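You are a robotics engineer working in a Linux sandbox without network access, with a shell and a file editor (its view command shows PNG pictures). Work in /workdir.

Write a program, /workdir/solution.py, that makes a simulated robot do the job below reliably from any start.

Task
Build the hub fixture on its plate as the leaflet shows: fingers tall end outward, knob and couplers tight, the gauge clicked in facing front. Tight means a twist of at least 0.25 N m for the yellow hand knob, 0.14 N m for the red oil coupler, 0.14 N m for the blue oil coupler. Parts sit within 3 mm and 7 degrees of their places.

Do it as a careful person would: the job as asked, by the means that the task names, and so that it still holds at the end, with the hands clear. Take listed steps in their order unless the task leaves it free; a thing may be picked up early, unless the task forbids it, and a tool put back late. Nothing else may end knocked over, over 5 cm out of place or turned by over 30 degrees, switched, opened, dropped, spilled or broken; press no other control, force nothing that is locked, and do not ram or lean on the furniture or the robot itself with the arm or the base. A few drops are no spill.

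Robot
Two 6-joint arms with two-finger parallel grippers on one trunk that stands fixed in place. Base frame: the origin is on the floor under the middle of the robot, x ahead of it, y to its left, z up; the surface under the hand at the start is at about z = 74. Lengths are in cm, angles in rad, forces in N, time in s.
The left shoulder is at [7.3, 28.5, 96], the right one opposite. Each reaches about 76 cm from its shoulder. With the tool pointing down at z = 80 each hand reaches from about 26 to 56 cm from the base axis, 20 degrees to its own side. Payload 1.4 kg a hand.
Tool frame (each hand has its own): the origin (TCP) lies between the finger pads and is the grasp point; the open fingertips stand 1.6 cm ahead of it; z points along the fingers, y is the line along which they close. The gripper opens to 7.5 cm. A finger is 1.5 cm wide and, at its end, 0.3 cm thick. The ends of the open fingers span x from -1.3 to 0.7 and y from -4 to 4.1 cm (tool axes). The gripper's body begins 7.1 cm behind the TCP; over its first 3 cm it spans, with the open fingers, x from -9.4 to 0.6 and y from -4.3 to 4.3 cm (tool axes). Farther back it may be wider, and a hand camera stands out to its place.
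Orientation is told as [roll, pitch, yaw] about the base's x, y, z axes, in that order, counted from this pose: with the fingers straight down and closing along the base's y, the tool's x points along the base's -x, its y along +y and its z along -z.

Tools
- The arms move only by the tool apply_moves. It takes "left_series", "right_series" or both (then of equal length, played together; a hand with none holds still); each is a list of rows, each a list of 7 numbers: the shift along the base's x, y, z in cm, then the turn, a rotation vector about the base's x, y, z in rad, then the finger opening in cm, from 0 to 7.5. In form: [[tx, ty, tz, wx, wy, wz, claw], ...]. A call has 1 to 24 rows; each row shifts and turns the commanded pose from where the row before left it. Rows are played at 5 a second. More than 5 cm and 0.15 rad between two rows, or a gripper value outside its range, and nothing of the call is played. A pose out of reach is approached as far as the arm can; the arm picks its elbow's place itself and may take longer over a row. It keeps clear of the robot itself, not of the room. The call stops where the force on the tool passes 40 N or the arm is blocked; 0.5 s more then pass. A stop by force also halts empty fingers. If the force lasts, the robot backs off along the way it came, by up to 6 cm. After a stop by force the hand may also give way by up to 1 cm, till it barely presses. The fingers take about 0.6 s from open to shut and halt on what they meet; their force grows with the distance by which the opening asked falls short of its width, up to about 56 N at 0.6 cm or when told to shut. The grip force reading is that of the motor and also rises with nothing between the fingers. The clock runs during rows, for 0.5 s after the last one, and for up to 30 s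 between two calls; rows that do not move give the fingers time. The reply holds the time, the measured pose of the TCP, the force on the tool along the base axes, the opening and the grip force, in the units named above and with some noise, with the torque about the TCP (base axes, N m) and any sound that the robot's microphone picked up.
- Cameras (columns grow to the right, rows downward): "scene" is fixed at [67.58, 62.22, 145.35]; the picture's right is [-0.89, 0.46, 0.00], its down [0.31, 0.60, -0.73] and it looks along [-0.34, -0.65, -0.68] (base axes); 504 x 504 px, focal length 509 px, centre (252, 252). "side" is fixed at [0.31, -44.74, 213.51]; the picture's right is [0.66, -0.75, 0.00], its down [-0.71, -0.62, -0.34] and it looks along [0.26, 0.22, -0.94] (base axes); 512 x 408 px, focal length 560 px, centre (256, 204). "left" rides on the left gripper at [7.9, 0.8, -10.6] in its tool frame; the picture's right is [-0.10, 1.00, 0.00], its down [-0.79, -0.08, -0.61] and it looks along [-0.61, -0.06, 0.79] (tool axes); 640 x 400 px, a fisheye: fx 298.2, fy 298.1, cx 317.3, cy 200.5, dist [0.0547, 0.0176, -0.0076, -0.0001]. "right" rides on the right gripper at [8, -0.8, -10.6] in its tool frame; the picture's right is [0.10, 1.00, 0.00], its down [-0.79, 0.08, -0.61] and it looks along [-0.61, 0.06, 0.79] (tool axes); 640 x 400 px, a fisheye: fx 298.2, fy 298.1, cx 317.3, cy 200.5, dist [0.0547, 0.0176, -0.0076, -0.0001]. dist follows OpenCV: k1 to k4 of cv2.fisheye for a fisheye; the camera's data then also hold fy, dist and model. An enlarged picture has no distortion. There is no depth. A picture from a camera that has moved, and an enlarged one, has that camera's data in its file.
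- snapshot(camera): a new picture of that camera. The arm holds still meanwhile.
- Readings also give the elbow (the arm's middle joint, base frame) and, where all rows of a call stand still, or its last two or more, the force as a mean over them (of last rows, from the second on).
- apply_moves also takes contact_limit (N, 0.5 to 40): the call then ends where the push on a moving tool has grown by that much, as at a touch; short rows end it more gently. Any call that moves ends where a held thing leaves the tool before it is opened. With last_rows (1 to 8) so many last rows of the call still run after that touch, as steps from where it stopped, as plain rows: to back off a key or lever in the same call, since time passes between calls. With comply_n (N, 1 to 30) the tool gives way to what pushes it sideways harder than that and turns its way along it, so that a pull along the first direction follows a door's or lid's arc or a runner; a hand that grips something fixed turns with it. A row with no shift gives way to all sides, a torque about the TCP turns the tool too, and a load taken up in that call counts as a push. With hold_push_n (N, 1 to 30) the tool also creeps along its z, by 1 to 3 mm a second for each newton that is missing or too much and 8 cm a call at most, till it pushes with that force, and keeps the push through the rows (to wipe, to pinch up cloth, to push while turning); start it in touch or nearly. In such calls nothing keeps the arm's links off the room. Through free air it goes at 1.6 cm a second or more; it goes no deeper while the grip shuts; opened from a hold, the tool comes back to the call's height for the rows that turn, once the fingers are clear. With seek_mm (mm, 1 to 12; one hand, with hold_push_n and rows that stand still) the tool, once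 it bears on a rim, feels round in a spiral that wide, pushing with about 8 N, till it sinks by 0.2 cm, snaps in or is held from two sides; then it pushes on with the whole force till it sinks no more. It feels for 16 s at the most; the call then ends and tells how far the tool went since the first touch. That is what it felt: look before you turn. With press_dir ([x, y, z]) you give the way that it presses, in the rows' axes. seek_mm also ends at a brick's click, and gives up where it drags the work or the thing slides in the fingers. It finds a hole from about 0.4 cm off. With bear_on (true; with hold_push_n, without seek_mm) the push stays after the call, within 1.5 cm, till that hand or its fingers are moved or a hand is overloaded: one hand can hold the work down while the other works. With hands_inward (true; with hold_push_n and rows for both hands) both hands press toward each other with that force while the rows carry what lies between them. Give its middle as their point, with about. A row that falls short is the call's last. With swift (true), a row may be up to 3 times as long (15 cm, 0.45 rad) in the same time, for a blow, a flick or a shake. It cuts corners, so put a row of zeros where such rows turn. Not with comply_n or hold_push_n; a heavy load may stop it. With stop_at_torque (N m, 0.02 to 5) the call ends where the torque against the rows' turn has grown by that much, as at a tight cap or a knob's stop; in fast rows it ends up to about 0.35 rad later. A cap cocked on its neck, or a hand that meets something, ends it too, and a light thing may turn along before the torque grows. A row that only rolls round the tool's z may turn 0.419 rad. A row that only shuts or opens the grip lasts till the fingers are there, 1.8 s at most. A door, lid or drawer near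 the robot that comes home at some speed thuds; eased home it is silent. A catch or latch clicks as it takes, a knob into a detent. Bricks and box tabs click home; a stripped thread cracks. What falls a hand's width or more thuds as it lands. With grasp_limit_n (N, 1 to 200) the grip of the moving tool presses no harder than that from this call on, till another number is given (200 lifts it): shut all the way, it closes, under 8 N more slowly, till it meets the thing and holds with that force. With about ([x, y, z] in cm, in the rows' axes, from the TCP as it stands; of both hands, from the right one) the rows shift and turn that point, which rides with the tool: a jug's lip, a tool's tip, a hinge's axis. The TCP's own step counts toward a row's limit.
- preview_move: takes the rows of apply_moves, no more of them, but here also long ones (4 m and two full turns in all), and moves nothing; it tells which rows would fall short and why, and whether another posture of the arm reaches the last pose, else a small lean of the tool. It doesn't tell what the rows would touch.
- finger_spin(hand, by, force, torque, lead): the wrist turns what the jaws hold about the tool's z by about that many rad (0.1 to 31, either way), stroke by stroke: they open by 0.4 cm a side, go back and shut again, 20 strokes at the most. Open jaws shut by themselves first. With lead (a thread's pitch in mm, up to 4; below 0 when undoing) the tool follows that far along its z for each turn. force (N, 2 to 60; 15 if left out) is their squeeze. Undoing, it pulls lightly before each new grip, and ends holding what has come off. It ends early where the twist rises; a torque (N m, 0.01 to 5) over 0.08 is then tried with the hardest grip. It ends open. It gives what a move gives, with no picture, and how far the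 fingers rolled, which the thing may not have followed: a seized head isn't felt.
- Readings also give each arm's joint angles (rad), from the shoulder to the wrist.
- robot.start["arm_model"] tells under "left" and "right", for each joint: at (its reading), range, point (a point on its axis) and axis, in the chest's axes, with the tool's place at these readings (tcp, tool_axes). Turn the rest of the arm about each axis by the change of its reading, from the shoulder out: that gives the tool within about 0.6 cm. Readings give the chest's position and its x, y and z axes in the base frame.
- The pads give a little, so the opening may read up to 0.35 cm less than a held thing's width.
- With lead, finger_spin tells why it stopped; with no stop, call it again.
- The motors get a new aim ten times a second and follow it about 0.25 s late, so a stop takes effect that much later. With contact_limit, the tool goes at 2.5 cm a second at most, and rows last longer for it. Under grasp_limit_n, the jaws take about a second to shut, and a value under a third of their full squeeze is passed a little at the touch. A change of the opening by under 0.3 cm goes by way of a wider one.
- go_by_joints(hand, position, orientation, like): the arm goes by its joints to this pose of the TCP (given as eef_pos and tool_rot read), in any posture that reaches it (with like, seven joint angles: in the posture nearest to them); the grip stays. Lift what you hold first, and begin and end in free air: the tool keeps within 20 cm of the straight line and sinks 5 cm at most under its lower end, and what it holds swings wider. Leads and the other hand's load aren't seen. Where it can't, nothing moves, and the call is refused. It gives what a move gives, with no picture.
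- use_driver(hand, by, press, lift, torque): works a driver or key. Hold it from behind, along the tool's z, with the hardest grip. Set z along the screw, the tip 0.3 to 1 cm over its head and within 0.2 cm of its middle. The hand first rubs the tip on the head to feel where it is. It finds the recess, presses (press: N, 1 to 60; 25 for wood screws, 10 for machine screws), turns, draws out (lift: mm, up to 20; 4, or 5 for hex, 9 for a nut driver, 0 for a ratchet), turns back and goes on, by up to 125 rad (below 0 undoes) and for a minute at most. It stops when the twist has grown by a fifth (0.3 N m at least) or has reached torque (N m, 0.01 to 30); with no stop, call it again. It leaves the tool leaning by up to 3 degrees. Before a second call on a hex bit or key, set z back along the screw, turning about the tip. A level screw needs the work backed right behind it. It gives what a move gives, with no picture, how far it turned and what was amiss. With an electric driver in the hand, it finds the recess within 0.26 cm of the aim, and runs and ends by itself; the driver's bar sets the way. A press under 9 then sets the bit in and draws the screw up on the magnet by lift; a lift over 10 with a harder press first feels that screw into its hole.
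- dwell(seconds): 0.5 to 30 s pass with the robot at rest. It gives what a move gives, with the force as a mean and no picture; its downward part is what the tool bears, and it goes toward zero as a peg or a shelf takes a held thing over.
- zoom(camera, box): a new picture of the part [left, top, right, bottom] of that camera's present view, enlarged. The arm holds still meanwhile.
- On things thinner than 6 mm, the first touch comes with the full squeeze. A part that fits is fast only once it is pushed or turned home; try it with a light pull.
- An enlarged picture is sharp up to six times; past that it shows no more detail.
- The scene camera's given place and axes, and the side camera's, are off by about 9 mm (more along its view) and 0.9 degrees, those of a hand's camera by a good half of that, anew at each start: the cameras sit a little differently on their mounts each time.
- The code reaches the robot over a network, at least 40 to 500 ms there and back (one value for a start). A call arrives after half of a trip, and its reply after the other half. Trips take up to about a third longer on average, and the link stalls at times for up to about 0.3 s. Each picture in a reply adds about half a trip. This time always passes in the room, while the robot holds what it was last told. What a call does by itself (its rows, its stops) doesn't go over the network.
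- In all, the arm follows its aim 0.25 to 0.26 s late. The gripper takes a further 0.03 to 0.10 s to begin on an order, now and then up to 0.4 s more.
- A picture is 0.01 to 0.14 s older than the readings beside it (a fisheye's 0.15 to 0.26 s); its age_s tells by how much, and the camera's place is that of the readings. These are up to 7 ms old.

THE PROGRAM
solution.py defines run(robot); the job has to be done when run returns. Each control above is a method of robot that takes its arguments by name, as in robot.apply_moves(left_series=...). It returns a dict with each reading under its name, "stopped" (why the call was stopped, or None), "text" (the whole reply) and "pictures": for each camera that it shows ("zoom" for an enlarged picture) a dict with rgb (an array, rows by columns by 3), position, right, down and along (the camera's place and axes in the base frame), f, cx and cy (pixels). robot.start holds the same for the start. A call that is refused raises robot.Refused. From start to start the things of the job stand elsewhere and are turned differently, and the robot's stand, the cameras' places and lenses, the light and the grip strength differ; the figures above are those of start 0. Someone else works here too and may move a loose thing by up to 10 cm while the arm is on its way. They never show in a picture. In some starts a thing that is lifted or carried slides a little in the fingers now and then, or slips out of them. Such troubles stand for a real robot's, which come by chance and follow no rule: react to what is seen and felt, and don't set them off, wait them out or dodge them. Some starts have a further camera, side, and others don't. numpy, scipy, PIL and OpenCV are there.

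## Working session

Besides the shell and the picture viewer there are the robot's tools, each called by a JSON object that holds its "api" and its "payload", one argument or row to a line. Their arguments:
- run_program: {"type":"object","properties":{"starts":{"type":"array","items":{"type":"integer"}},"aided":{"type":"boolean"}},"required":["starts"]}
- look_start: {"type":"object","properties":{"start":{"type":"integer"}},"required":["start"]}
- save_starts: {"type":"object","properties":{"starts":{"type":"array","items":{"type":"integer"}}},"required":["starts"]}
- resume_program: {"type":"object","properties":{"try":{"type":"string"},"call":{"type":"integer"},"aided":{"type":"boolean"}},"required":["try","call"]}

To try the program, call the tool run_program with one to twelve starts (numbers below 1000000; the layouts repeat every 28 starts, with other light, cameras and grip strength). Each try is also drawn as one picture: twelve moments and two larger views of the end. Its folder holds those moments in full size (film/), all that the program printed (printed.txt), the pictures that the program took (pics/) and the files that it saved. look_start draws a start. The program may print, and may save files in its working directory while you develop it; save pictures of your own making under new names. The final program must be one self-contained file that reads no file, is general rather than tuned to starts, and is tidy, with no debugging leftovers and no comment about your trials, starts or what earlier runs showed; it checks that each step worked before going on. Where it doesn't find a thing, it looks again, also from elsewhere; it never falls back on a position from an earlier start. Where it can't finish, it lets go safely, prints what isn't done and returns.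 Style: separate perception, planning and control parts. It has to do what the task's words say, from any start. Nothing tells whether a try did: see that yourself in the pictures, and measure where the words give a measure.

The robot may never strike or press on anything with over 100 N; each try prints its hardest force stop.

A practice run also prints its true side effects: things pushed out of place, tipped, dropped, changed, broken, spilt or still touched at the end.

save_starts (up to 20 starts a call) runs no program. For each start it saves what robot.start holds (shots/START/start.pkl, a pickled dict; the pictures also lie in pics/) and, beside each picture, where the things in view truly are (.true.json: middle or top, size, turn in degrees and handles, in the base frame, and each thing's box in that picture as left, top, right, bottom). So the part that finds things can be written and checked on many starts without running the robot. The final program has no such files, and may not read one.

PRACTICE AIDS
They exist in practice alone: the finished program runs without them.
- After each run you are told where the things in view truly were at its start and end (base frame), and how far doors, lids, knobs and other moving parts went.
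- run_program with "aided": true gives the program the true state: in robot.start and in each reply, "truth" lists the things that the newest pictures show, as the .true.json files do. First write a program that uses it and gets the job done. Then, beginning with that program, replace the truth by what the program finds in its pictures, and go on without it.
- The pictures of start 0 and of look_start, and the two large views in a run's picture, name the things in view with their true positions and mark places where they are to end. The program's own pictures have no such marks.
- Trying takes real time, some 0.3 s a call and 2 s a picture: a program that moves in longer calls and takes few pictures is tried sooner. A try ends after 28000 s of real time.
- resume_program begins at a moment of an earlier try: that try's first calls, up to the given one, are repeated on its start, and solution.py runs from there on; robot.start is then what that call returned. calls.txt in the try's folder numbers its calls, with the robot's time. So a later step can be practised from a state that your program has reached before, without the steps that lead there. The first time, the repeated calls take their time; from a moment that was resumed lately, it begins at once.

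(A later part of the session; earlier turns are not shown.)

{"api": "run_program", "payload": {
  "starts": [170,171,172,173,174,175,176,177,178,179,180,181]
}}

```text
start 170: the program ran to its end; ended at 1582 s after 749 calls; force stops 0; side effects: none; picture: runs/056_start170/film.png
truly, at the start (base frame, cm): steel dowel middle [44.7, 27.8, 75.4], turned -58.0 degrees; brass stop pin middle [57.2, -22.0, 75.8], turned 54.0 degrees; steel dowel middle [41.7, 12.5, 75.4], turned -115.0 degrees; brass stop pin middle [38.7, -34.1, 75.8], turned 176.0 degrees; grey fixture body middle [56.2, 13.6, 75.6], turned -56.0 degrees; rest finger middle [57.0, -30.2, 75.7], turned -6.0 degrees; rest finger middle [44.8, -34.7, 75.7], turned -36.0 degrees; rest finger middle [39.1, -40.6, 75.7], turned 6.0 degrees; rest finger middle [41.6, -46.7, 75.7], turned 9.0 degrees; rest finger middle [49.5, -27.1, 75.7], turned 11.0 degrees; rest finger middle [55.5, -35.1, 75.7], turned -10.0 degrees; rest finger middle [61.1, -26.8, 75.7], turned 19.0 degrees; rest finger middle [60.8, -40.7, 75.7], turned -18.0 degrees; red spring middle [36.1, -1.7, 75.1], turned -121.0 degrees; slotted collet middle [36.4, 9.5, 75.7], turned -81.0 degrees; black spreader cone middle [52.6, 36.0, 75.2], turned 93.0 degrees
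truly, at the end (base frame, cm): brass stop pin middle [42.4, -8.1, 78.5], turned 175.0 degrees; steel dowel middle [49.6, -11.1, 76.0], turned -146.0 degrees; brass stop pin middle [52.5, -3.9, 78.5], turned -93.0 degrees; grey fixture body middle [47.5, -6.0, 77.6], turned -90.0 degrees; rest finger middle [47.5, -1.4, 78.3], turned 90.0 degrees; rest finger middle [47.5, -10.5, 78.3], turned -90.0 degrees; rest finger middle [50.7, -9.2, 78.3], turned -46.0 degrees; rest finger middle [44.3, -2.7, 78.3], turned 135.0 degrees; rest finger middle [52.0, -6.0, 78.3], turned 0.0 degrees; rest finger middle [50.7, -2.8, 78.3], turned 45.0 degrees; rest finger middle [44.3, -9.2, 78.3], turned -135.0 degrees; rest finger middle [42.9, -6.0, 78.3], turned -179.0 degrees; red spring middle [47.4, -6.0, 79.5], turned -123.0 degrees; slotted collet middle [47.5, -6.0, 80.1], turned -112.0 degrees; black spreader cone middle [47.5, -6.0, 81.9], turned 33.0 degrees; yellow hand knob middle [47.5, -6.0, 84.0], turned -145.0 degrees
knob tightened to 0.58 N m
red coupler tightened to 0.58 N m
blue coupler tightened to 0.30 N m
the fixture is built

start 171: the program ran to its end; ended at 1286 s after 649 calls; force stops 0; side effects: none; picture: runs/056_start171/film.png
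truly, at the start (base frame, cm): steel dowel middle [51.0, -36.9, 75.4], turned -47.0 degrees; brass stop pin middle [26.6, -9.8, 75.8], turned -72.0 degrees; steel dowel middle [27.4, -33.8, 75.4], turned 62.0 degrees; brass stop pin middle [59.4, -22.1, 75.8], turned 155.0 degrees; grey fixture body middle [56.7, 4.2, 75.6], turned -117.0 degrees; rest finger middle [42.0, -39.2, 75.7], turned 15.0 degrees; rest finger middle [42.6, -44.3, 75.7], turned 3.0 degrees; rest finger middle [41.5, -48.0, 75.7], turned 2.0 degrees; rest finger middle [42.7, -57.6, 75.7], turned 28.0 degrees; rest finger middle [63.2, -30.3, 75.7], turned -32.0 degrees; rest finger middle [49.2, -41.0, 75.7], turned -5.0 degrees; rest finger middle [58.2, -43.1, 75.7], turned -4.0 degrees; rest finger middle [52.6, -47.9, 75.7], turned 13.0 degrees; red spring middle [42.2, 21.4, 75.1], turned 80.0 degrees; slotted collet middle [34.6, 25.1, 75.7], turned 83.0 degrees; black spreader cone middle [27.9, -0.1, 75.2], turned -92.0 degrees
truly, at the end (base frame, cm): steel dowel middle [45.4, -10.9, 76.0], turned -16.0 degrees; brass stop pin middle [52.6, -13.9, 78.5], turned 154.0 degrees; steel dowel middle [49.6, -21.1, 76.0], turned 93.0 degrees; brass stop pin middle [42.4, -18.1, 78.5], turned 66.0 degrees; grey fixture body middle [47.5, -16.0, 77.6], turned -90.0 degrees; rest finger middle [50.7, -19.2, 78.3], turned -45.0 degrees; rest finger middle [50.7, -12.8, 78.3], turned 45.0 degrees; rest finger middle [47.5, -11.4, 78.3], turned 90.0 degrees; rest finger middle [47.5, -20.5, 78.3], turned -90.0 degrees; rest finger middle [42.9, -15.9, 78.3], turned 180.0 degrees; rest finger middle [52.0, -16.0, 78.3], turned 0.0 degrees; rest finger middle [44.2, -19.2, 78.3], turned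 -135.0 degrees; rest finger middle [44.3, -12.8, 78.3], turned 135.0 degrees; red spring middle [47.5, -15.9, 79.5], turned 54.0 degrees; slotted collet middle [47.5, -16.0, 80.1], turned 37.0 degrees; black spreader cone middle [47.5, -16.0, 81.9], turned -137.0 degrees
knob tightened to 0.47 N m
red coupler tightened to 0.32 N m
blue coupler tightened to 0.36 N m
the fixture is built

start 172: the program ran to its end; ended at 1573 s after 950 calls; force stops 1, the hardest at 50 N; side effects: none; picture: runs/056_start172/film.png
truly, at the start (base frame, cm): steel dowel middle [31.8, 4.0, 75.4], turned -31.0 degrees; brass stop pin middle [34.7, 23.0, 75.8], turned 113.0 degrees; steel dowel middle [41.7, -14.6, 75.4], turned 122.0 degrees; brass stop pin middle [36.1, 27.1, 75.8], turned -161.0 degrees; grey fixture body middle [60.8, 20.5, 75.6], turned 89.0 degrees; rest finger middle [46.1, -15.7, 75.7], turned 22.0 degrees; rest finger middle [47.7, -24.7, 75.7], turned 2.0 degrees; rest finger middle [57.9, -15.1, 75.7], turned 41.0 degrees; rest finger middle [61.4, -30.6, 75.7], turned 44.0 degrees; rest finger middle [51.0, -17.6, 75.7], turned 20.0 degrees; rest finger middle [64.2, -25.4, 75.7], turned -6.0 degrees; rest finger middle [67.3, -18.5, 75.7], turned 35.0 degrees; rest finger middle [48.4, -30.0, 75.7], turned -27.0 degrees; red spring middle [49.4, 17.7, 75.1], turned 147.0 degrees; slotted collet middle [61.6, 34.6, 75.7], turned 160.0 degrees; black spreader cone middle [39.9, 38.2, 75.2], turned -112.0 degrees
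truly, at the end (base frame, cm): brass stop pin middle [57.5, 6.1, 78.5], turned 68.0 degrees; steel dowel middle [54.6, -1.1, 76.0], turned 124.0 degrees; brass stop pin middle [47.3, 1.9, 78.5], turned 139.0 degrees; grey fixture body middle [52.4, 4.0, 77.6], turned 90.0 degrees; rest finger middle [55.7, 7.2, 78.3], turned 45.0 degrees; rest finger middle [57.0, 4.0, 78.3], turned 0.0 degrees; rest finger middle [52.5, -0.6, 78.3], turned -90.0 degrees; rest finger middle [47.9, 4.0, 78.3], turned 179.0 degrees; rest finger middle [52.5, 8.6, 78.3], turned 90.0 degrees; rest finger middle [49.1, 7.3, 78.3], turned 135.0 degrees; rest finger middle [49.2, 0.8, 78.3], turned -135.0 degrees; rest finger middle [55.7, 0.7, 78.3], turned -45.0 degrees; red spring middle [52.4, 4.0, 79.5], turned 134.0 degrees; slotted collet middle [52.4, 4.0, 80.1], turned 130.0 degrees; black spreader cone middle [52.5, 4.0, 81.9], turned -157.0 degrees; yellow hand knob middle [52.5, 4.0, 84.9], turned -119.0 degrees
knob: a pose is out of the left arm's reach
stopped in row 13 (left hand): the arm was blocked; the commanded pose is now the measured one
knob: stopped in row 8 (left hand): the force on the tool passed its limit at 50 N (the readings are from after the stop); the commanded pose is now the measured one
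knob: no knob is to be found
knob: no knob is to be found
knob: no knob is to be found
giving up on the knob
not done: 1 x knob, 1 x red coupler, 1 x blue coupler, 1 x gauge

start 173: the program ran to its end; ended at 2005 s after 982 calls; force stops 0; side effects: none; picture: runs/056_start173/film.png
truly, at the start (base frame, cm): steel dowel middle [35.7, 39.6, 75.4], turned -167.0 degrees; brass stop pin middle [33.7, 21.6, 75.8], turned 156.0 degrees; steel dowel middle [31.8, 5.3, 75.4], turned -164.0 degrees; brass stop pin middle [66.7, -5.2, 75.8], turned -32.0 degrees; grey fixture body middle [61.3, 28.0, 75.6], turned -91.0 degrees; rest finger middle [48.5, -14.0, 75.7], turned 7.0 degrees; rest finger middle [50.4, -23.8, 75.7], turned -33.0 degrees; rest finger middle [48.8, -29.2, 75.7], turned 6.0 degrees; rest finger middle [44.1, -20.4, 75.7], turned 27.0 degrees; rest finger middle [53.3, -18.9, 75.7], turned 23.0 degrees; rest finger middle [44.1, -25.3, 75.7], turned 31.0 degrees; rest finger middle [56.2, -26.4, 75.7], turned 1.0 degrees; rest finger middle [59.5, -23.0, 75.7], turned -25.0 degrees; red spring middle [42.0, -4.2, 75.1], turned 63.0 degrees; slotted collet middle [48.1, 19.6, 75.7], turned 174.0 degrees; black spreader cone middle [41.0, 20.9, 75.2], turned -6.0 degrees
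truly, at the end (base frame, cm): steel dowel middle [50.4, 9.1, 76.0], turned 169.0 degrees; brass stop pin middle [57.6, 6.1, 78.5], turned 110.0 degrees; steel dowel middle [54.6, -1.1, 76.0], turned 166.0 degrees; brass stop pin middle [47.4, 1.9, 78.5], turned -48.0 degrees; grey fixture body middle [52.5, 4.0, 77.6], turned -90.0 degrees; rest finger middle [47.8, 4.0, 78.3], turned 180.0 degrees; rest finger middle [55.8, 0.7, 78.3], turned -45.0 degrees; rest finger middle [57.0, 4.0, 78.3], turned 0.0 degrees; rest finger middle [52.5, -0.6, 78.3], turned -90.0 degrees; rest finger middle [52.5, 8.5, 78.3], turned 90.0 degrees; rest finger middle [49.3, 7.2, 78.3], turned 135.0 degrees; rest finger middle [55.7, 7.3, 78.3], turned 46.0 degrees; rest finger middle [49.2, 0.7, 78.3], turned -134.0 degrees; red spring middle [52.4, 4.0, 79.5], turned 48.0 degrees; slotted collet middle [52.5, 4.0, 80.1], turned 158.0 degrees; black spreader cone middle [52.5, 4.0, 81.9], turned -22.0 degrees
finger: the fingers do not get round the finger
finger: the fingers do not get round the finger
knob tightened to 0.49 N m
red coupler tightened to 0.37 N m
blue coupler tightened to 0.31 N m
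the fixture is built

start 174: the program ran to its end; ended at 1467 s after 716 calls; force stops 0; side effects: none; picture: runs/056_start174/film.png
truly, at the start (base frame, cm): steel dowel middle [47.1, -13.0, 75.4], turned 23.0 degrees; brass stop pin middle [19.2, -20.5, 75.8], turned 76.0 degrees; steel dowel middle [16.8, 0.0, 75.4], turned -94.0 degrees; brass stop pin middle [29.2, -55.9, 75.8], turned 142.0 degrees; grey fixture body middle [42.2, 7.0, 75.6], turned -7.0 degrees; rest finger middle [29.5, -30.9, 75.7], turned 27.0 degrees; rest finger middle [35.5, -38.3, 75.7], turned -28.0 degrees; rest finger middle [26.9, -42.8, 75.7], turned -12.0 degrees; rest finger middle [26.5, -48.4, 75.7], turned -2.0 degrees; rest finger middle [37.0, -33.4, 75.7], turned 7.0 degrees; rest finger middle [48.8, -33.3, 75.7], turned -23.0 degrees; rest finger middle [29.8, -37.8, 75.7], turned -15.0 degrees; rest finger middle [44.2, -51.8, 75.7], turned 35.0 degrees; red spring middle [47.4, -23.4, 75.1], turned 95.0 degrees; slotted collet middle [24.2, 23.6, 75.7], turned 11.0 degrees; black spreader cone middle [23.6, 14.7, 75.2], turned -4.0 degrees
truly, at the end (base frame, cm): steel dowel middle [39.6, -16.1, 76.0], turned 34.0 degrees; brass stop pin middle [32.4, -13.1, 78.5], turned 150.0 degrees; steel dowel middle [35.4, -5.9, 76.0], turned 11.0 degrees; brass stop pin middle [42.6, -8.9, 78.5], turned 114.0 degrees; grey fixture body middle [37.5, -11.0, 77.6], turned -90.0 degrees; rest finger middle [33.0, -11.0, 78.3], turned -180.0 degrees; rest finger middle [40.7, -7.8, 78.3], turned 45.0 degrees; rest finger middle [37.5, -15.6, 78.3], turned -90.0 degrees; rest finger middle [34.2, -7.7, 78.3], turned 135.0 degrees; rest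 finger middle [37.5, -6.4, 78.3], turned 90.0 degrees; rest finger middle [40.7, -14.2, 78.3], turned -45.0 degrees; rest finger middle [42.1, -11.0, 78.3], turned 0.0 degrees; rest finger middle [34.3, -14.2, 78.3], turned -135.0 degrees; slotted collet middle [37.5, -11.0, 80.1], turned -35.0 degrees; black spreader cone middle [37.5, -11.0, 81.9], turned -49.0 degrees; yellow hand knob middle [37.5, -11.0, 84.0], turned -18.0 degrees
knob tightened to 0.48 N m
red coupler tightened to 0.36 N m
blue coupler tightened to 0.45 N m
the fixture is built

start 175: the program ran to its end; ended at 1602 s after 742 calls; force stops 0; side effects: none; picture: runs/056_start175/film.png
truly, at the start (base frame, cm): steel dowel middle [59.3, 3.9, 75.4], turned 4.0 degrees; brass stop pin middle [33.9, 26.6, 75.8], turned -154.0 degrees; steel dowel middle [38.9, 15.7, 75.4], turned -123.0 degrees; brass stop pin middle [30.8, -12.8, 75.8], turned -66.0 degrees; grey fixture body middle [55.9, 16.1, 75.6], turned -147.0 degrees; rest finger middle [37.5, -26.3, 75.7], turned 15.0 degrees; rest finger middle [43.4, -23.2, 75.7], turned -36.0 degrees; rest finger middle [38.2, -32.1, 75.7], turned -14.0 degrees; rest finger middle [56.6, -36.0, 75.7], turned 42.0 degrees; rest finger middle [58.3, -20.7, 75.7], turned -16.0 degrees; rest finger middle [60.8, -25.5, 75.7], turned 4.0 degrees; rest finger middle [54.8, -31.4, 75.7], turned 40.0 degrees; rest finger middle [38.8, -37.3, 75.7], turned -4.0 degrees; red spring middle [29.3, -3.2, 75.1], turned 117.0 degrees; slotted collet middle [31.1, 33.5, 75.7], turned 8.0 degrees; black spreader cone middle [41.2, 34.7, 75.2], turned -79.0 degrees
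truly, at the end (base frame, cm): steel dowel middle [45.4, 4.1, 76.0], turned 8.0 degrees; brass stop pin middle [42.4, -3.2, 78.5], turned 146.0 degrees; steel dowel middle [49.6, -6.1, 76.0], turned -149.0 degrees; brass stop pin middle [52.5, 1.1, 78.5], turned -69.0 degrees; grey fixture body middle [47.5, -1.0, 77.6], turned -90.0 degrees; rest finger middle [50.7, 2.2, 78.3], turned 45.0 degrees; rest finger middle [47.5, -5.6, 78.3], turned -90.0 degrees; rest finger middle [50.7, -4.3, 78.3], turned -45.0 degrees; rest finger middle [42.8, -1.0, 78.3], turned -180.0 degrees; rest finger middle [44.3, -4.2, 78.3], turned -135.0 degrees; rest finger middle [52.1, -1.0, 78.3], turned 0.0 degrees; rest finger middle [44.2, 2.2, 78.3], turned 135.0 degrees; rest finger middle [47.5, 3.5, 78.3], turned 90.0 degrees; red spring middle [47.4, -1.0, 79.5], turned 60.0 degrees; slotted collet middle [47.5, -1.0, 80.1], turned -52.0 degrees; black spreader cone middle [47.5, -1.0, 81.9], turned -125.0 degrees
knob tightened to 0.47 N m
red coupler tightened to 0.42 N m
blue coupler tightened to 0.39 N m
the fixture is built

start 176: the program ran to its end; ended at 1654 s after 884 calls; force stops 0; side effects: none; picture: runs/056_start176/film.png
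truly, at the start (base frame, cm): steel dowel middle [64.6, -1.8, 75.4], turned -90.0 degrees; brass stop pin middle [41.0, -23.5, 75.8], turned 144.0 degrees; steel dowel middle [31.2, -18.3, 75.4], turned -109.0 degrees; brass stop pin middle [66.2, -5.7, 75.8], turned -76.0 degrees; grey fixture body middle [49.9, 6.9, 75.6], turned 67.0 degrees; rest finger middle [60.9, -32.6, 75.7], turned -29.0 degrees; rest finger middle [54.1, -30.4, 75.7], turned -3.0 degrees; rest finger middle [49.9, -43.4, 75.7], turned -16.0 degrees; rest finger middle [44.9, -36.7, 75.7], turned 13.0 degrees; rest finger middle [44.5, -30.8, 75.7], turned 3.0 degrees; rest finger middle [62.6, -38.9, 75.7], turned -10.0 degrees; rest finger middle [56.3, -43.0, 75.7], turned -12.0 degrees; rest finger middle [56.5, -50.7, 75.7], turned 2.0 degrees; red spring middle [38.1, 5.1, 75.1], turned 84.0 degrees; slotted collet middle [31.9, -4.8, 75.7], turned -169.0 degrees; black spreader cone middle [39.4, 21.1, 75.2], turned 171.0 degrees
truly, at the end (base frame, cm): steel dowel middle [50.4, -5.9, 76.0], turned -76.0 degrees; brass stop pin middle [57.6, -8.9, 78.5], turned -158.0 degrees; steel dowel middle [54.6, -16.1, 76.0], turned -124.0 degrees; brass stop pin middle [47.4, -13.1, 78.5], turned -46.0 degrees; grey fixture body middle [52.5, -11.0, 77.6], turned 90.0 degrees; rest finger middle [47.9, -10.9, 78.3], turned -180.0 degrees; rest finger middle [49.2, -7.8, 78.3], turned 134.0 degrees; rest finger middle [52.5, -15.6, 78.3], turned -91.0 degrees; rest finger middle [55.7, -14.2, 78.3], turned -46.0 degrees; rest finger middle [55.8, -7.7, 78.3], turned 45.0 degrees; rest finger middle [49.2, -14.3, 78.3], turned -135.0 degrees; rest finger middle [57.1, -11.0, 78.3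], turned 0.0 degrees; rest finger middle [52.5, -6.4, 78.3], turned 90.0 degrees; red spring middle [52.4, -11.0, 79.5], turned 74.0 degrees; slotted collet middle [52.4, -11.0, 80.1], turned -176.0 degrees; black spreader cone middle [52.5, -11.0, 81.9], turned 141.0 degrees
pin: the fingers do not get round the pin
knob tightened to 0.47 N m
red coupler tightened to 0.52 N m
blue coupler tightened to 0.47 N m
the fixture is built

start 177: the program ran to its end; ended at 1676 s after 839 calls; force stops 0; side effects: none; picture: runs/056_start177/film.png
truly, at the start (base frame, cm): steel dowel middle [47.7, -6.3, 75.4], turned -54.0 degrees; brass stop pin middle [37.0, -22.0, 75.8], turned 107.0 degrees; steel dowel middle [48.4, -23.6, 75.4], turned 32.0 degrees; brass stop pin middle [59.3, -45.5, 75.8], turned 142.0 degrees; grey fixture body middle [62.5, 8.1, 75.6], turned -72.0 degrees; rest finger middle [54.7, -29.2, 75.7], turned 13.0 degrees; rest finger middle [64.3, -29.5, 75.7], turned -35.0 degrees; rest finger middle [55.5, -33.2, 75.7], turned 13.0 degrees; rest finger middle [54.9, -48.7, 75.7], turned 3.0 degrees; rest finger middle [55.3, -37.8, 75.7], turned 9.0 degrees; rest finger middle [65.3, -33.1, 75.7], turned 5.0 degrees; rest finger middle [49.1, -34.1, 75.7], turned -31.0 degrees; rest finger middle [67.3, -50.8, 75.7], turned -12.0 degrees; red spring middle [41.7, -24.4, 75.1], turned 69.0 degrees; slotted collet middle [60.2, 35.3, 75.7], turned -137.0 degrees; black spreader cone middle [43.2, 11.4, 75.2], turned -162.0 degrees
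truly, at the end (base frame, cm): steel dowel middle [59.6, -16.1, 76.0], turned -34.0 degrees; brass stop pin middle [62.6, -8.9, 78.5], turned 122.0 degrees; steel dowel middle [55.4, -5.9, 76.0], turned 56.0 degrees; brass stop pin middle [52.4, -13.1, 78.5], turned 111.0 degrees; grey fixture body middle [57.5, -11.0, 77.6], turned -90.0 degrees; rest finger middle [52.9, -11.0, 78.3], turned 180.0 degrees; rest finger middle [54.2, -7.8, 78.3], turned 136.0 degrees; rest finger middle [62.0, -10.9, 78.3], turned 1.0 degrees; rest finger middle [60.7, -14.1, 78.3], turned -45.0 degrees; rest finger middle [57.5, -6.4, 78.3], turned 90.0 degrees; rest finger middle [54.3, -14.3, 78.3], turned -135.0 degrees; rest finger middle [60.7, -7.7, 78.3], turned 45.0 degrees; rest finger middle [57.5, -15.5, 78.3], turned -90.0 degrees; red spring middle [57.4, -11.0, 79.5], turned 84.0 degrees; slotted collet middle [57.5, -11.0, 80.1], turned 178.0 degrees; black spreader cone middle [57.5, -11.0, 81.9], turned 168.0 degrees
finger: the fingers do not get round the finger
knob tightened to 0.53 N m
red coupler tightened to 0.39 N m
blue coupler tightened to 0.47 N m
the fixture is built

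start 178: the program ran to its end; ended at 1495 s after 740 calls; force stops 0; side effects: none; picture: runs/056_start178/film.png
truly, at the start (base frame, cm): steel dowel middle [45.0, -5.3, 75.4], turned -100.0 degrees; brass stop pin middle [62.1, -25.7, 75.8], turned 74.0 degrees; steel dowel middle [48.6, -36.6, 75.4], turned 141.0 degrees; brass stop pin middle [30.5, -27.5, 75.8], turned -24.0 degrees; grey fixture body middle [55.6, 2.7, 75.6], turned 103.0 degrees; rest finger middle [43.1, -40.3, 75.7], turned -18.0 degrees; rest finger middle [55.5, -34.8, 75.7], turned 34.0 degrees; rest finger middle [39.2, -44.5, 75.7], turned 24.0 degrees; rest finger middle [37.2, -53.3, 75.7], turned 22.0 degrees; rest finger middle [57.8, -41.0, 75.7], turned -10.0 degrees; rest finger middle [44.0, -49.0, 75.7], turned -18.0 degrees; rest finger middle [61.1, -48.8, 75.7], turned 15.0 degrees; rest finger middle [51.6, -49.0, 75.7], turned -30.0 degrees; red spring middle [54.0, 24.9, 75.1], turned -14.0 degrees; slotted collet middle [61.9, 25.6, 75.7], turned -166.0 degrees; black spreader cone middle [29.3, 2.2, 75.2], turned 131.0 degrees
truly, at the end (base frame, cm): steel dowel middle [45.4, -10.9, 76.0], turned -165.0 degrees; brass stop pin middle [52.6, -13.9, 78.5], turned 16.0 degrees; steel dowel middle [49.6, -21.1, 76.0], turned 171.0 degrees; brass stop pin middle [42.4, -18.1, 78.5], turned -83.0 degrees; grey fixture body middle [47.5, -16.0, 77.6], turned 90.0 degrees; rest finger middle [52.2, -16.0, 78.3], turned 0.0 degrees; rest finger middle [44.3, -19.2, 78.3], turned -135.0 degrees; rest finger middle [50.7, -19.2, 78.3], turned -45.0 degrees; rest finger middle [47.5, -11.4, 78.3], turned 90.0 degrees; rest finger middle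 [44.3, -12.8, 78.3], turned 135.0 degrees; rest finger middle [50.8, -12.7, 78.3], turned 45.0 degrees; rest finger middle [43.0, -16.0, 78.3], turned -180.0 degrees; rest finger middle [47.5, -20.6, 78.3], turned -90.0 degrees; red spring middle [47.5, -16.0, 79.5], turned -56.0 degrees; slotted collet middle [47.5, -16.0, 80.1], turned 149.0 degrees; black spreader cone middle [47.5, -16.0, 81.9], turned 86.0 degrees
knob tightened to 0.53 N m
the knob holds, but the pictures do not show it fully home
red coupler tightened to 0.46 N m
blue coupler tightened to 0.30 N m
the fixture is built

start 179: the program ran to its end; ended at 1690 s after 770 calls; force stops 0; side effects: none; picture: runs/056_start179/film.png
truly, at the start (base frame, cm): steel dowel middle [33.0, -29.4, 75.4], turned 81.0 degrees; brass stop pin middle [51.3, -35.4, 75.8], turned -98.0 degrees; steel dowel middle [42.8, -35.8, 75.4], turned -46.0 degrees; brass stop pin middle [42.6, -22.2, 75.8], turned -152.0 degrees; grey fixture body middle [57.1, 1.7, 75.6], turned -120.0 degrees; rest finger middle [47.6, -40.9, 75.7], turned 8.0 degrees; rest finger middle [42.8, -43.0, 75.7], turned 4.0 degrees; rest finger middle [49.9, -49.8, 75.7], turned 37.0 degrees; rest finger middle [51.2, -53.8, 75.7], turned -6.0 degrees; rest finger middle [56.3, -39.3, 75.7], turned 25.0 degrees; rest finger middle [63.0, -45.6, 75.7], turned 9.0 degrees; rest finger middle [64.7, -50.1, 75.7], turned 28.0 degrees; rest finger middle [52.3, -58.4, 75.7], turned -17.0 degrees; red spring middle [35.0, 4.0, 75.1], turned 76.0 degrees; slotted collet middle [39.7, 11.1, 75.7], turned -168.0 degrees; black spreader cone middle [54.4, 15.4, 75.2], turned 29.0 degrees
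truly, at the end (base frame, cm): steel dowel middle [54.6, -21.1, 76.0], turned 101.0 degrees; brass stop pin middle [47.4, -18.1, 78.5], turned -159.0 degrees; steel dowel middle [50.4, -10.9, 76.0], turned -11.0 degrees; brass stop pin middle [57.6, -13.9, 78.5], turned 149.0 degrees; grey fixture body middle [52.5, -16.0, 77.6], turned -90.0 degrees; rest finger middle [55.7, -12.7, 78.3], turned 45.0 degrees; rest finger middle [52.5, -11.4, 78.3], turned 90.0 degrees; rest finger middle [52.5, -20.5, 78.3], turned -90.0 degrees; rest finger middle [55.7, -19.2, 78.3], turned -45.0 degrees; rest finger middle [49.2, -12.8, 78.3], turned 135.0 degrees; rest finger middle [49.3, -19.2, 78.3], turned -135.0 degrees; rest finger middle [47.9, -16.0, 78.3], turned -179.0 degrees; rest finger middle [57.0, -15.9, 78.3], turned 0.0 degrees; red spring middle [52.5, -16.0, 79.5], turned 33.0 degrees; slotted collet middle [52.5, -16.0, 80.1], turned 148.0 degrees; black spreader cone middle [52.5, -16.0, 81.9], turned -15.0 degrees
body: the body is not where it was
knob tightened to 0.57 N m
red coupler tightened to 0.35 N m
blue coupler tightened to 0.35 N m
the fixture is built

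start 180: the program ran to its end; ended at 1721 s after 828 calls; force stops 0; side effects: none; picture: runs/056_start180/film.png
truly, at the start (base frame, cm): steel dowel middle [34.5, 17.1, 75.4], turned 89.0 degrees; brass stop pin middle [38.8, -32.5, 75.8], turned 100.0 degrees; steel dowel middle [43.6, 8.6, 75.4], turned 6.0 degrees; brass stop pin middle [37.4, -9.5, 75.8], turned 52.0 degrees; grey fixture body middle [55.9, 10.4, 75.6], turned 102.0 degrees; rest finger middle [36.7, -17.3, 75.7], turned 18.0 degrees; rest finger middle [45.7, -26.2, 75.7], turned -1.0 degrees; rest finger middle [38.4, -41.6, 75.7], turned -18.0 degrees; rest finger middle [37.2, -46.4, 75.7], turned 22.0 degrees; rest finger middle [39.3, -23.7, 75.7], turned -6.0 degrees; rest finger middle [59.8, -26.3, 75.7], turned -37.0 degrees; rest finger middle [62.1, -30.9, 75.7], turned -30.0 degrees; rest finger middle [48.1, -33.7, 75.7], turned -18.0 degrees; red spring middle [44.9, 37.9, 75.1], turned -44.0 degrees; slotted collet middle [32.0, 12.5, 75.7], turned -87.0 degrees; black spreader cone middle [34.0, 25.4, 75.2], turned 25.0 degrees
truly, at the end (base frame, cm): steel dowel middle [49.6, -11.1, 76.0], turned 56.0 degrees; brass stop pin middle [42.4, -8.1, 78.5], turned -154.0 degrees; steel dowel middle [45.4, -0.9, 76.0], turned 101.0 degrees; brass stop pin middle [52.5, -3.9, 78.5], turned 7.0 degrees; grey fixture body middle [47.4, -6.0, 77.6], turned 90.0 degrees; rest finger middle [47.5, -1.4, 78.3], turned 90.0 degrees; rest finger middle [50.7, -2.8, 78.3], turned 45.0 degrees; rest finger middle [52.0, -6.0, 78.3], turned 0.0 degrees; rest finger middle [47.5, -10.6, 78.3], turned -90.0 degrees; rest finger middle [42.9, -6.0,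 78.3], turned -180.0 degrees; rest finger middle [44.3, -2.8, 78.3], turned 135.0 degrees; rest finger middle [44.2, -9.3, 78.3], turned -135.0 degrees; rest finger middle [50.7, -9.2, 78.3], turned -45.0 degrees; red spring middle [47.4, -6.0, 79.5], turned -101.0 degrees; slotted collet middle [47.4, -6.0, 80.1], turned -117.0 degrees; black spreader cone middle [47.5, -6.0, 81.9], turned -5.0 degrees
finger: the finger does not sit in its place
knob tightened to 0.43 N m
red coupler tightened to 0.36 N m
blue coupler tightened to 0.41 N m
the fixture is built

start 181: the program ran to its end; ended at 1946 s after 920 calls; force stops 0; side effects: none; picture: runs/056_start181/film.png
truly, at the start (base frame, cm): steel dowel middle [37.4, 10.6, 75.4], turned 142.0 degrees; brass stop pin middle [46.6, 19.5, 75.8], turned 119.0 degrees; steel dowel middle [45.2, 6.3, 75.4], turned -165.0 degrees; brass stop pin middle [68.5, 2.0, 75.8], turned -152.0 degrees; grey fixture body middle [57.7, 28.4, 75.6], turned 87.0 degrees; rest finger middle [48.8, -17.3, 75.7], turned 1.0 degrees; rest finger middle [64.8, -10.6, 75.7], turned -2.0 degrees; rest finger middle [53.0, -10.7, 75.7], turned -11.0 degrees; rest finger middle [49.4, -22.2, 75.7], turned -9.0 degrees; rest finger middle [54.5, -16.0, 75.7], turned 15.0 degrees; rest finger middle [55.8, -22.2, 75.7], turned 17.0 degrees; rest finger middle [60.9, -20.3, 75.7], turned -11.0 degrees; rest finger middle [61.9, -33.5, 75.7], turned 44.0 degrees; red spring middle [39.0, 31.2, 75.1], turned 80.0 degrees; slotted collet middle [37.3, 18.8, 75.7], turned -178.0 degrees; black spreader cone middle [48.5, 41.0, 75.2], turned -143.0 degrees
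truly, at the end (base frame, cm): brass stop pin middle [52.4, 6.9, 78.5], turned 74.0 degrees; steel dowel middle [55.4, 14.1, 76.0], turned -146.0 degrees; brass stop pin middle [62.5, 11.1, 78.5], turned -171.0 degrees; grey fixture body middle [57.4, 9.0, 77.6], turned 90.0 degrees; rest finger middle [60.7, 12.2, 78.3], turned 45.0 degrees; rest finger middle [54.2, 5.8, 78.3], turned -135.0 degrees; rest finger middle [60.7, 5.7, 78.3], turned -46.0 degrees; rest finger middle [62.0, 9.0, 78.3], turned 0.0 degrees; rest finger middle [57.5, 13.6, 78.3], turned 90.0 degrees; rest finger middle [57.5, 4.4, 78.3], turned -90.0 degrees; rest finger middle [54.2, 12.2, 78.3], turned 135.0 degrees; rest finger middle [52.9, 8.9, 78.3], turned -180.0 degrees; red spring middle [57.5, 9.0, 79.5], turned 61.0 degrees; slotted collet middle [57.5, 9.0, 80.1], turned 53.0 degrees; black spreader cone middle [57.5, 9.0, 81.9], turned -174.0 degrees; yellow hand knob middle [57.5, 9.0, 84.0], turned -153.0 degrees
collet: stopped in row 8 (left hand): the held thing left the tool; the commanded pose is now the measured one
knob tightened to 0.46 N m
red coupler tightened to 0.38 N m
blue coupler tightened to 0.41 N m
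the fixture is built
```

```bash
cd /workdir; cat src/m_screwing.py; source dev/L.sh; R=056; grep -n "knob" runs/056_start172/log.txt | head -20
```

```text
class Wrench:
    """Turns a part in the hand about its upright axis, stroke by stroke."""

    STEP = 7.5 * DEG

    def __init__(self, scene, load):
        self.load, self.arm, self.tool = load, load.arm, load.tool_for(load.seat)
        self.opening, self.needed = min(OPEN, load.width + 1.7), TIGHT[load.kind]
        self.height, self.angle, self.idle = load.height, 0.0, [0.06]
        back, forth = (self._reach(scene, sign) for sign in (1, -1))
        steps = min(20, back + forth)
        steps -= steps % 6 if load.kind.period and steps >= 6 else 0
        self.last = -self.STEP * round(steps * forth / max(1, back + forth))
        self.first = self.last + self.STEP * steps
        log("span", self.first / DEG, self.last / DEG)  #D

    def _joints(self, angle, height):
        return self.arm.linkage.joints(shifted(turned(self.tool, about_z(angle), self.load.seat[:3, 3]), height * UP))

    def _reach(self, scene, sign):
        """For how many steps the open hand can swing this way."""
        linkage = self.arm.linkage
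        straightest = min(linkage.straightest, self._joints(0, self.height)[2] - 0.15)
        for steps, height in itertools.product(range(1, 21), (self.height, -0.2)):
            joints = self._joints(sign * steps * self.STEP, height)
            if (linkage.margin(joints) < 0.06 or joints[2] < straightest
                    or posture_room(scene, linkage, joints, self.opening, skip=[self.load.part], enough=0.1) < 0):
                return steps - 1
        return 20

    def swing(self, angle, push=0.0, free=False, **options):
        angles = np.linspace(self.angle, angle, 1 + max(1, round(abs(angle - self.angle) / self.STEP)))[1:]
        try:
            self.arm.follow([self._joints(each, self.height - push) for each in angles], free=free, **options)
        finally:
            self.angle = yaw_of(self.arm.tool @ inverse(self.tool))

    def catch(self):
        """Start the thread and try it with a light pull; gives whether it holds."""
        self.swing(min(self.first, self.last + 75 * DEG), 0.6)
        self.swing(self.last, 0.7)
        self.height = min(self.height, self.load.height)
        self.swing(self.last, -1.4)
        risen = self.load.height - self.height
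        log("catch", self.height, risen, self.arm.reply[self.arm.side + "_ft_force"])  #D
        self.swing(self.last if risen < 0.65 else 0.0, 0 if risen < 0.65 else -1.4)
        return risen < 0.65

    def regrip(self):
        self.arm.lift = 0.0
        self.arm.grip(self.opening)
        self.swing(self.first, free=True)
        self.arm.grip(0)
        if not self.load.gripped:
            raise Trouble(f"the pads do not find the {self.load.kind.name}")

    @property
    def twist(self):
        """The torque that the part bears, less what the joints' friction adds to the reading."""
        return self.arm.torque - np.median(self.idle)

    def stroke(self):
        """Turn as far as the hand can; gives whether the part has begun to resist."""
        start, resists = self.angle, False
        try:
            self.swing(self.last, 0.3, stop_at_torque=self.needed + 0.1)
            resists = self.twist > self.needed
            self.idle += [] if resists else [self.arm.torque]
        except Stopped:
            resists = True
        self.height = max(0.0, self.height - PITCH * (start - self.angle) / FULL)
        log("stroke", self.angle / DEG, self.height, self.load.offset, self.arm.torque, self.arm.gap)  #D
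        return resists

    def tighten(self):
        """Go on in small steps until the twist is well over what is needed or the pads slip; gives the twist."""
        twists = []
        if self.angle < self.last + 20 * DEG:
            self.regrip()
        for aim in np.arange(self.angle - 4 * DEG, self.last, -4 * DEG)[:10]:
            self.swing(aim)
            twists.append(self.twist)
            if len(twists) > 1 and min(twists[-2:]) > 1.4 * self.needed + 0.08:
                break
            if len(twists) > 3 and max(twists[-2:]) < 0.6 * self.needed:
                break
        log("tighten", np.array(twists), np.median(self.idle))  #D
        return max(map(min, twists, twists[1:]), default=0.0)

    def run_home(self):
        """Screw the part down and tighten it; gives the twist that it has borne."""
        for _ in range(math.ceil(FULL * (self.height / PITCH + 4) / max(self.first - self.last, self.STEP))):
            self.regrip()
            twist = self.tighten() if self.stroke() else 0.0
            if twist > 1.25 * self.needed + 0.04:
                return twist
        raise Trouble(f"the {self.load.kind.name} does not come tight")


class Fitter(Handler):
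    """Putting parts into their seats and seeing that they sit."""

    def sight_fixture(self, view, point):
        """The small motion that takes the fixture, near a point, to where this picture shows it."""
        frame, spread = pose(point), np.array([0.2, 0.2, 0.15, 0.004, 0.004, 0.005])
        shape, others = self.scene.assembly(frame)
        fit = fit_shape(view, shape, frame, spread, reaches_for(view, point, 0.6), others)
        if fit.support < 0.55:
            guess = slide_shape(view, shape, frame, 1.0, others, level=False)[0]
            second = fit_shape(view, shape, guess, 2 * spread, reaches_for(view, point, 0.3), others, prior=frame)
            log("  base again", fit.support, second.support)  #D
            fit = second if second.support > fit.support + 0.04 else fit
        note(view, "base", [(shape, fit.frame)], fit.support, fit.count, others=others)  #D
        log("base", fit.support, fit.count, twist_of(inverse(frame) @ fit.frame))  #D
        return fit.frame @ inverse(frame) if fit.support > 0.4 else np.eye(4)

    def sight_hang(self, view):
        """See how the load sits in the hand over its seat, and that it still hangs well enough to go in."""
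        self.sight_load(view)
        if lean_of(inverse(self.load.goal) @ self.load.frame) > 13 * DEG:
            raise Trouble(f"the {self.load.kind.name} has swung in the hand")

    def line_up(self, hold):
        """Bring the load over its seat, and see from there how it is held and where the seat is."""
        load, rim = self.load, RIMS[self.load.kind][0]
        self.bring(hold.frame, rim + 1.3)
        view = load.arm.look(carry(hold.frame, (0, 0, rim + 1.0)), max(13, 3.5 * load.kind.radius))
        load.goal = pose(hold.site.frame[:3, 3], hold.frame[:3, :3])
        self.sight_hang(view)
        load.seat = self.sight_fixture(view, carry(load.goal, (0, 0, rim))) @ load.goal

    def sight_touch(self, rim):
        """Look again while the load rests on a rim, where both are equally far from the camera."""
        load, point = self.load, carry(self.load.goal, (0, 0, rim))
        view = load.arm.look(point + 0.8 * UP, max(11, 3.5 * load.kind.radius))
        seat, others = self.sight_fixture(view, point) @ load.goal, self.scene.screens(view, point, [load.part])
        fit = fit_resting(view, load.kind, load.frame, seat[2, 3] + rim, others)
        note(view, "touch", [(load.kind.shape, fit.frame)], fit.support, fit.count, others=others)  #D
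        log("  touch", fit.support, fit.count, "off", (fit.frame - seat)[:2, 3], twist_of(inverse(seat) @ fit.frame)[3:] / DEG, "read", load.offset, "held moves", (fit.frame - load.frame)[:3, 3], "seat moves", (seat - load.seat)[:3, 3])  #D
        load.seat = seat
        if fit.support > 0.6 and fit.count > 12:
            load.held = inverse(load.arm.tool) @ fit.frame
        elif fit.count > 40 and load.kind is not BODY:
            self.sight_hang(view)

    def stir(self, aim, radius, spin, push):
        """Rub the load round over a pose, pushing it straight down on whatever it rests on with so many newtons."""
        load, arm, shares = self.load, self.load.arm, np.linspace(0, 1, 17)[1:]
        tools = [load.tool_for(aim @ upright(size * radius * math.cos(angle), size * radius * math.sin(angle), 0,
                                             size * spin * math.sin(1.5 * angle)), load.height)
                 for size, angle in zip(np.minimum(1, 1.3 * np.sin(math.pi * shares)), 2 * FULL * shares)]
        tools += [load.tool_for(aim, load.height - deeper) for deeper in (0.25, 0.5)]
        arm.lift = load.kind.weight - push
        try:
            arm.follow([arm.linkage.joints(tool) for tool in tools], free=False)
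        finally:
            arm.lift = load.kind.weight
        log("  stir", push, radius, load.offset, twist_of(inverse(aim) @ load.frame)[3:] / DEG, arm.reply[arm.side + "_ft_force"])  #D

    def enter(self, rim, attempts, depth=0.42):
        """Come down on a rim this high above the seat, farther out with each attempt; gives whether the load passes."""
        load, arm, bias = self.load, self.load.arm, np.zeros(3)
        if load.height > rim + 2:
            arm.glide(load.tool_for(load.seat, rim + 0.7), step=0.8, free=False)
        for attempt in attempts:
            angle, radius = 2.4 * attempt, 0.06 * math.sqrt(max(0, attempt - 1))
            aim = shifted(load.seat, (radius * math.cos(angle), radius * math.sin(angle), 0))
            arm.descend(load.tool_for(shifted(aim, bias)), rim + 1.0, rim + 0.25, free=False)
            hover = (load.frame - aim)[:3, 3]  #D
            arm.glide(load.tool_for(shifted(aim, bias), rim - 0.8), step=0.4, free=False)
            log("  dab", rim, "hover", hover, "end", (load.frame - aim)[:3, 3], "bias", bias[:2], twist_of(inverse(aim) @ load.frame)[3:] / DEG, arm.reply[arm.side + "_ft_force"])  #D
            if load.height > rim + 0.6:
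                return False
            bias -= 0.5 * (load.frame - aim)[:3, 3] * (1, 1, 0)
            if load.height > rim - depth:
                self.stir(aim, 0.3 + 0.1 * (attempt % 4), 2.5 * DEG * (load.kind.period > 1), 1.8)
            if load.height < rim - depth:
                return True
            if load.kind not in TIGHT:
                self.sight_touch(rim)
        return False

    def bottom_out(self):
        """Push the load down lightly, wiggling it if it sticks; gives whether it has reached the seat."""
        load = self.load
        load.arm.glide(load.tool_for(load.seat, -0.7), step=0.4, free=False)
        for push in (2, 3.5, 5):
            if load.height > 0.3 and np.linalg.norm(load.offset[:2]) < 0.65:
                self.stir(load.seat, 0.3, 1.5 * DEG, push)
        log("after", twist_of(inverse(load.seat) @ load.frame), load.arm.reply[load.arm.side + "_ft_force"])  #D
        return load.height < 0.45

    def click_in(self):
        """Press the load home until it is heard to latch, and try it with a light pull."""
        load, arm = self.load, self.load.arm
        for push in (6, 8.5, 11, 14):
            with contextlib.suppress(Stopped):
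                self.stir(load.seat, 0.0 if arm.sounds else 0.15, 0.0, push)
            if arm.sounds:
                break
        home = load.height
        for arm.lift in (0.0, load.kind.weight + 4):
            arm.glide(load.tool_for(load.seat), free=False)
        log("click", push, arm.sounds, home, load.height, arm.reply[arm.side + "_ft_force"])  #D
        arm.lift = load.kind.weight
        return load.height < home + 0.03 * push + 0.5

    def insert(self, hold):
        """Lower the load into its seat and let go of it."""
        load = self.load
        for round_ in range(3):
            self.line_up(hold)
            load.arm.sounds = 0
            if (all(self.enter(rim, range(4 * round_, 4 * round_ + 4)) for rim in RIMS[load.kind])
                    and self.bottom_out() and (load.kind is not GAUGE or self.click_in())):
                return self.release(hold.opening, hold.site.rise)
            load.arm.rise(self.clearance(load))
        raise Trouble(f"the {load.kind.name} does not go in")

    def screw_in(self, hold):
        """Start the load on its thread, screw it down and tighten it."""
        load, arm = self.load, self.load.arm
        for round_ in range(4):
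            self.line_up(hold)
            for attempt in range(3 * round_, 3 * round_ + 3):
                self.enter(RIMS[load.kind][0], [attempt], 0.26)
                arm.glide(load.tool_for(load.seat), step=0.4, free=False)
                wrench = Wrench(self.scene, load)
                if wrench.catch():
                    self.load = None
                    load.part.move(hold.site.frame)
                    print(f"{load.kind.name} tightened to {wrench.run_home():.2f} N m")
                    arm.grip(wrench.opening)
                    return arm.rise(hold.site.rise)
            arm.rise(self.clearance(load))
        raise Trouble(f"the thread of the {load.kind.name} does not catch")

    def seen_at(self, arm, part):
        """How a part that should be in its seat appears from where the arm stands: how surely, and its offset."""
        kind, others = part.kind, self.scene.outlines([part, self.scene.fixed["stand"]])
        view = arm.look(part.middle, max(12, 3 * kind.radius))
        seat = self.sight_fixture(view, part.middle) @ part.frame
        spin = 0.3 if kind is KNOB else 0.02
        fit = fit_shape(view, kind.shape, seat, level_stiffness(seat, 0.04, 0.3, 0.02, spin),
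                        reaches_for(view, part.middle, 0.6), others)
        shown = min(1.0, shown_share(view, kind, seat, others) / 0.75) * (fit.count > 20)
        if fit.support < 0.62 and shown > 0.7 and not self.scene.spitted(seat):
            cocked = fit_cocked(view, kind, seat, others)
            log("  cocked", fit.support, cocked.support, twist_of(inverse(seat) @ cocked.frame))  #D
            fit = cocked if cocked.support > fit.support + 0.1 else fit
        note(view, "seated", [(kind.shape, fit.frame)], fit.support, fit.count, float(shown), others=others)  #D
        log("seated", kind.name, fit.support, fit.count, twist_of(inverse(seat) @ fit.frame), float(shown))  #D
        return shown * fit.support, inverse(seat) @ fit.frame

    def check(self, arm, part):
        """Make sure that a part sits in its seat, from other sides too if in doubt; else it is loose or lost again."""
        scene, kind, best = self.scene, part.kind, (0.0, None)
        fast, top = kind in FASTENED, carry(part.frame, (0, 0, kind.height))
        part.fitted, skip = False, [part] + [scene.fixed["plate"]] * bool(scene.spitted(part.frame))
        for swing in (None, 30 * DEG, -45 * DEG, 90 * DEG):
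            if swing is not None and not self.visit(arm, plan_view(scene, arm.linkage, top, 20, 55 * DEG, swing, skip=skip)):
                continue
            surety, offset = self.seen_at(arm, part)
            if surety > 0.55 and np.linalg.norm(offset[:3, 3]) < 0.23 + 0.15 * fast and lean_of(offset) < 4 * DEG:
                part.fitted = True
                return
            best = max(best, (surety, offset), key=lambda entry: entry[0])
        if fast:
            part.fitted = True
            return print(f"the {kind.name} holds, but the pictures do not show it fully home")
        if best[0] > 0.55:
            part.move(part.frame @ best[1])
        if best[0] < 0.8:
            self.reconsider(arm, part)
        raise Trouble(f"the {kind.name} does not sit in its place")

    def abandon(self):
        """Give up the load; one that was lost right over its seat may well have slid into it."""
        load, part = self.load, self.load.part
        seats = [seat for seat in self.scene.open_seats(load.kind) if np.linalg.norm((seat - load.frame)[:2, 3]) < 1.5]
        super().abandon()
        if seats and load.kind not in FASTENED:
            load.arm.rise(self.clearance(load))
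            part.move(seats[0])
            self.scene.parts.append(part)
            with contextlib.suppress(Trouble):
                self.check(load.arm, part)

    def review(self, kind):
        """Check all fitted parts of a kind once more, from above."""
        self.go_above(self.busy, carry(self.scene.plate, (0, 0, STUD_HEIGHT / 2)), self.scene.parts)
        for part in [part for part in self.scene.parts if part.kind is kind]:
            self.check(self.busy, part)


364:[572] == plan knob 0.95 left 5.93 tilt 29.00 0 up 0.00 roll 0.00 direct [53.401 34.807 74.   ] 0.13
365:[574] refind knob 0.8941799 [-0.119 -0.045  0.08 ] -0.01
367:[577] gripped knob 4.01 59.80
382:[612] examine knob 3 0.23 0.27 (array([62.661, -3.625, 77.459]), array([-0.984,  0.178,  0.003]), 'settled', True) guess [61.987 -1.979 76.9  ] [ 0. -0.  1.]
383:[692] missing ['knob']
389:[775] missing ['knob']
390:[775] !! no knob is to be found
398:[861] missing ['knob']
399:[861] !! no knob is to be found
407:[947] missing ['knob']
408:[947] !! no knob is to be found
```

```bash
cd /workdir && sed -n 355,410p runs/056_start172/log.txt | cut -c1-240; sed -n 575,615p runs/056_start172/calls.txt | cut -c1-200; ls runs/056_start172/n | grep -v pkl | tail -150 | head -20
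```

```text
[560] gripped cone 3.69 22.40
[562] held 0.78 188 188 [ 0.049  0.012 -0.077] [-0.03   0.485  0.046] 3.69
[565] held 0.80 188 188 [ 0.047 -0.025 -0.073] [-0.02   0.464  0.031] 3.69
[565] base 0.68 1272 [-0.045 -0.131 -0.183 -0.005 -0.005 -0.003]
[567]   dab 4.70 hover [0.032 0.098 4.776] end [ 0.138 -0.023  3.988] bias [0. 0.] [-0.047 -0.32   0.054] [0.0, -0.9, -0.4]
[568] after [ 0.229 -0.028  0.067 -0.001 -0.012  0.002] [1.6, -0.4, 6.5]
[572] base 0.59 1431 [-0.058 -0.141 -0.02  -0.002 -0.006 -0.004]
[572] seated cone 0.87 137 [ 0.028  0.011  0.068  0.002  0.011 -0.   ] 1.00
[572] checkpoint  cpu 123.69 MB 155 08:05:02
[572] == plan knob 0.95 left 5.93 tilt 29.00 0 up 0.00 roll 0.00 direct [53.401 34.807 74.   ] 0.13
[574] refind knob 0.8941799 [-0.119 -0.045  0.08 ] -0.01
[576]   at grasp [ 0.032 -0.058  0.006] [ 0.262 -0.12   0.022]
[577] gripped knob 4.01 59.80
[579] held 0.87 141 141 [ 0.195  0.009 -0.064] [-0.189  1.097  0.329] 4.01
[582] held 0.82 141 141 [ 0.063 -0.025 -0.031] [-0.258 -0.408  0.357] 4.01
[582] base 0.61 1374 [-0.029 -0.147 -0.158 -0.004  0.001 -0.004]
[584]   dab 2.30 hover [-0.039  0.058  2.67 ] end [ 0.062 -0.02   1.593] bias [0. 0.] [-0.181 -0.129  0.123] [-0.1, 0.4, 1.2]
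[585] span 67.50 -67.50
[587] !! a pose is out of the left arm's reach
[590] held 0.89 140 140 [-0.006 -0.005 -0.008] [-0.04   0.089  0.191] 4.03
[591]   stopped: apply_moves stopped in row 13 (left hand): the arm was blocked; the commanded pose is now the measured one
[591] !! while putting aside: stopped in row 13 (left hand): the arm was blocked; the commanded pose is now the measured one
[592]   stopped: apply_moves stopped in row 8 (left hand): the force on the tool passed its limit at 50 N (the readings are from after the stop); the commanded pose is now the measured one
[593] !! stopped in row 8 (left hand): the force on the tool passed its limit at 50 N (the readings are from after the stop); the commanded pose is now the measured one
[605]   moving [-0.12   0.061 -0.059]
[608]   moving [-0.139  0.045 -0.051]
[611]   moving [-0.132  0.062 -0.021]
[612] examine knob 3 0.23 0.27 (array([62.661, -3.625, 77.459]), array([-0.984,  0.178,  0.003]), 'settled', True) guess [61.987 -1.979 76.9  ] [ 0. -0.  1.]
[692] missing ['knob']
[692] checkpoint  cpu 158.76 MB 169 08:08:53
[724]   moving [-0.125 -0.094 -0.022]
[742]   moving [ 0.085 -0.137 -0.009]
[749]   resume [-0.016  0.037 -0.066  0.05  -0.027 -0.015]
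[752]   resume [-0.002 -0.035  0.075 -0.035  0.005  0.012]
[775] missing ['knob']
[775] !! no knob is to be found
[776] checkpoint  cpu 162.08 MB 169 08:10:45
[824]   resume [ 0.002 -0.035  0.069 -0.041 -0.003 -0.009]
[832]   resume [-0.001 -0.065  0.104 -0.085  0.011  0.002]
[836]   moving [-0.126  0.062 -0.034]
[851]   resume [-0.     0.039 -0.089  0.056  0.024  0.008]
[855]   moving [-0.092  0.079 -0.083]
[860]   moving [-0.122  0.045 -0.045]
[861] missing ['knob']
[861] !! no knob is to be found
[862] checkpoint  cpu 165.41 MB 169 08:12:49
[866]   resume [-0.011  0.027 -0.064  0.047 -0.016 -0.01 ]
[891]   resume [-0.016  0.032 -0.065  0.039 -0.02  -0.001]
[911]   moving [ 0.127  0.03  -0.   ]
[913]   resume [ 0.001 -0.046  0.085 -0.046 -0.    -0.013]
[921]   resume [ 0.    -0.045  0.077 -0.064 -0.005 -0.001]
[939]   resume [-0.006  0.039 -0.078  0.054  0.009  0.001]
[947] missing ['knob']
[947] !! no knob is to be found
575 1045.6 s apply_moves
576 1048.1 s apply_moves
577 1049.5 s apply_moves
578 1051.4 s apply_moves
579 1051.5 s zoom
580 1055.0 s apply_moves
581 1057.3 s apply_moves
582 1057.4 s zoom
583 1060.6 s apply_moves
584 1062.0 s apply_moves
585 1063.6 s apply_moves
586 1064.7 s apply_moves
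587 1067.8 s apply_moves
588 1069.0 s apply_moves
589 1070.0 s apply_moves
590 1070.2 s zoom
591 1074.0 s apply_moves
592 1076.2 s apply_moves
593 1077.6 s apply_moves
594 1079.0 s apply_moves
595 1082.8 s apply_moves
596 1082.9 s snapshot
597 1084.5 s apply_moves
598 1084.6 s snapshot
599 1086.4 s apply_moves
600 1086.5 s snapshot
601 1088.5 s apply_moves
602 1088.6 s snapshot
603 1088.8 s zoom
604 1092.6 s apply_moves
605 1092.7 s zoom
606 1093.0 s zoom
607 1094.5 s apply_moves
608 1094.7 s zoom
609 1094.9 s zoom
610 1096.9 s apply_moves
611 1097.0 s zoom
612 1097.2 s zoom
613 1128.6 s apply_moves
614 1128.7 s snapshot
615 1130.8 s apply_moves
058_seated.jpg
059_refind.jpg
060_held.jpg
061_held.jpg
062_refind.jpg
063_held.jpg
064_held.jpg
065_base.jpg
066_base.jpg
067_seated.jpg
068_base.jpg
069_seated.jpg
070_refind.jpg
071_held.jpg
072_held.jpg
073_refind.jpg
074_held.jpg
075_held.jpg
076_base.jpg
077_base.jpg
```

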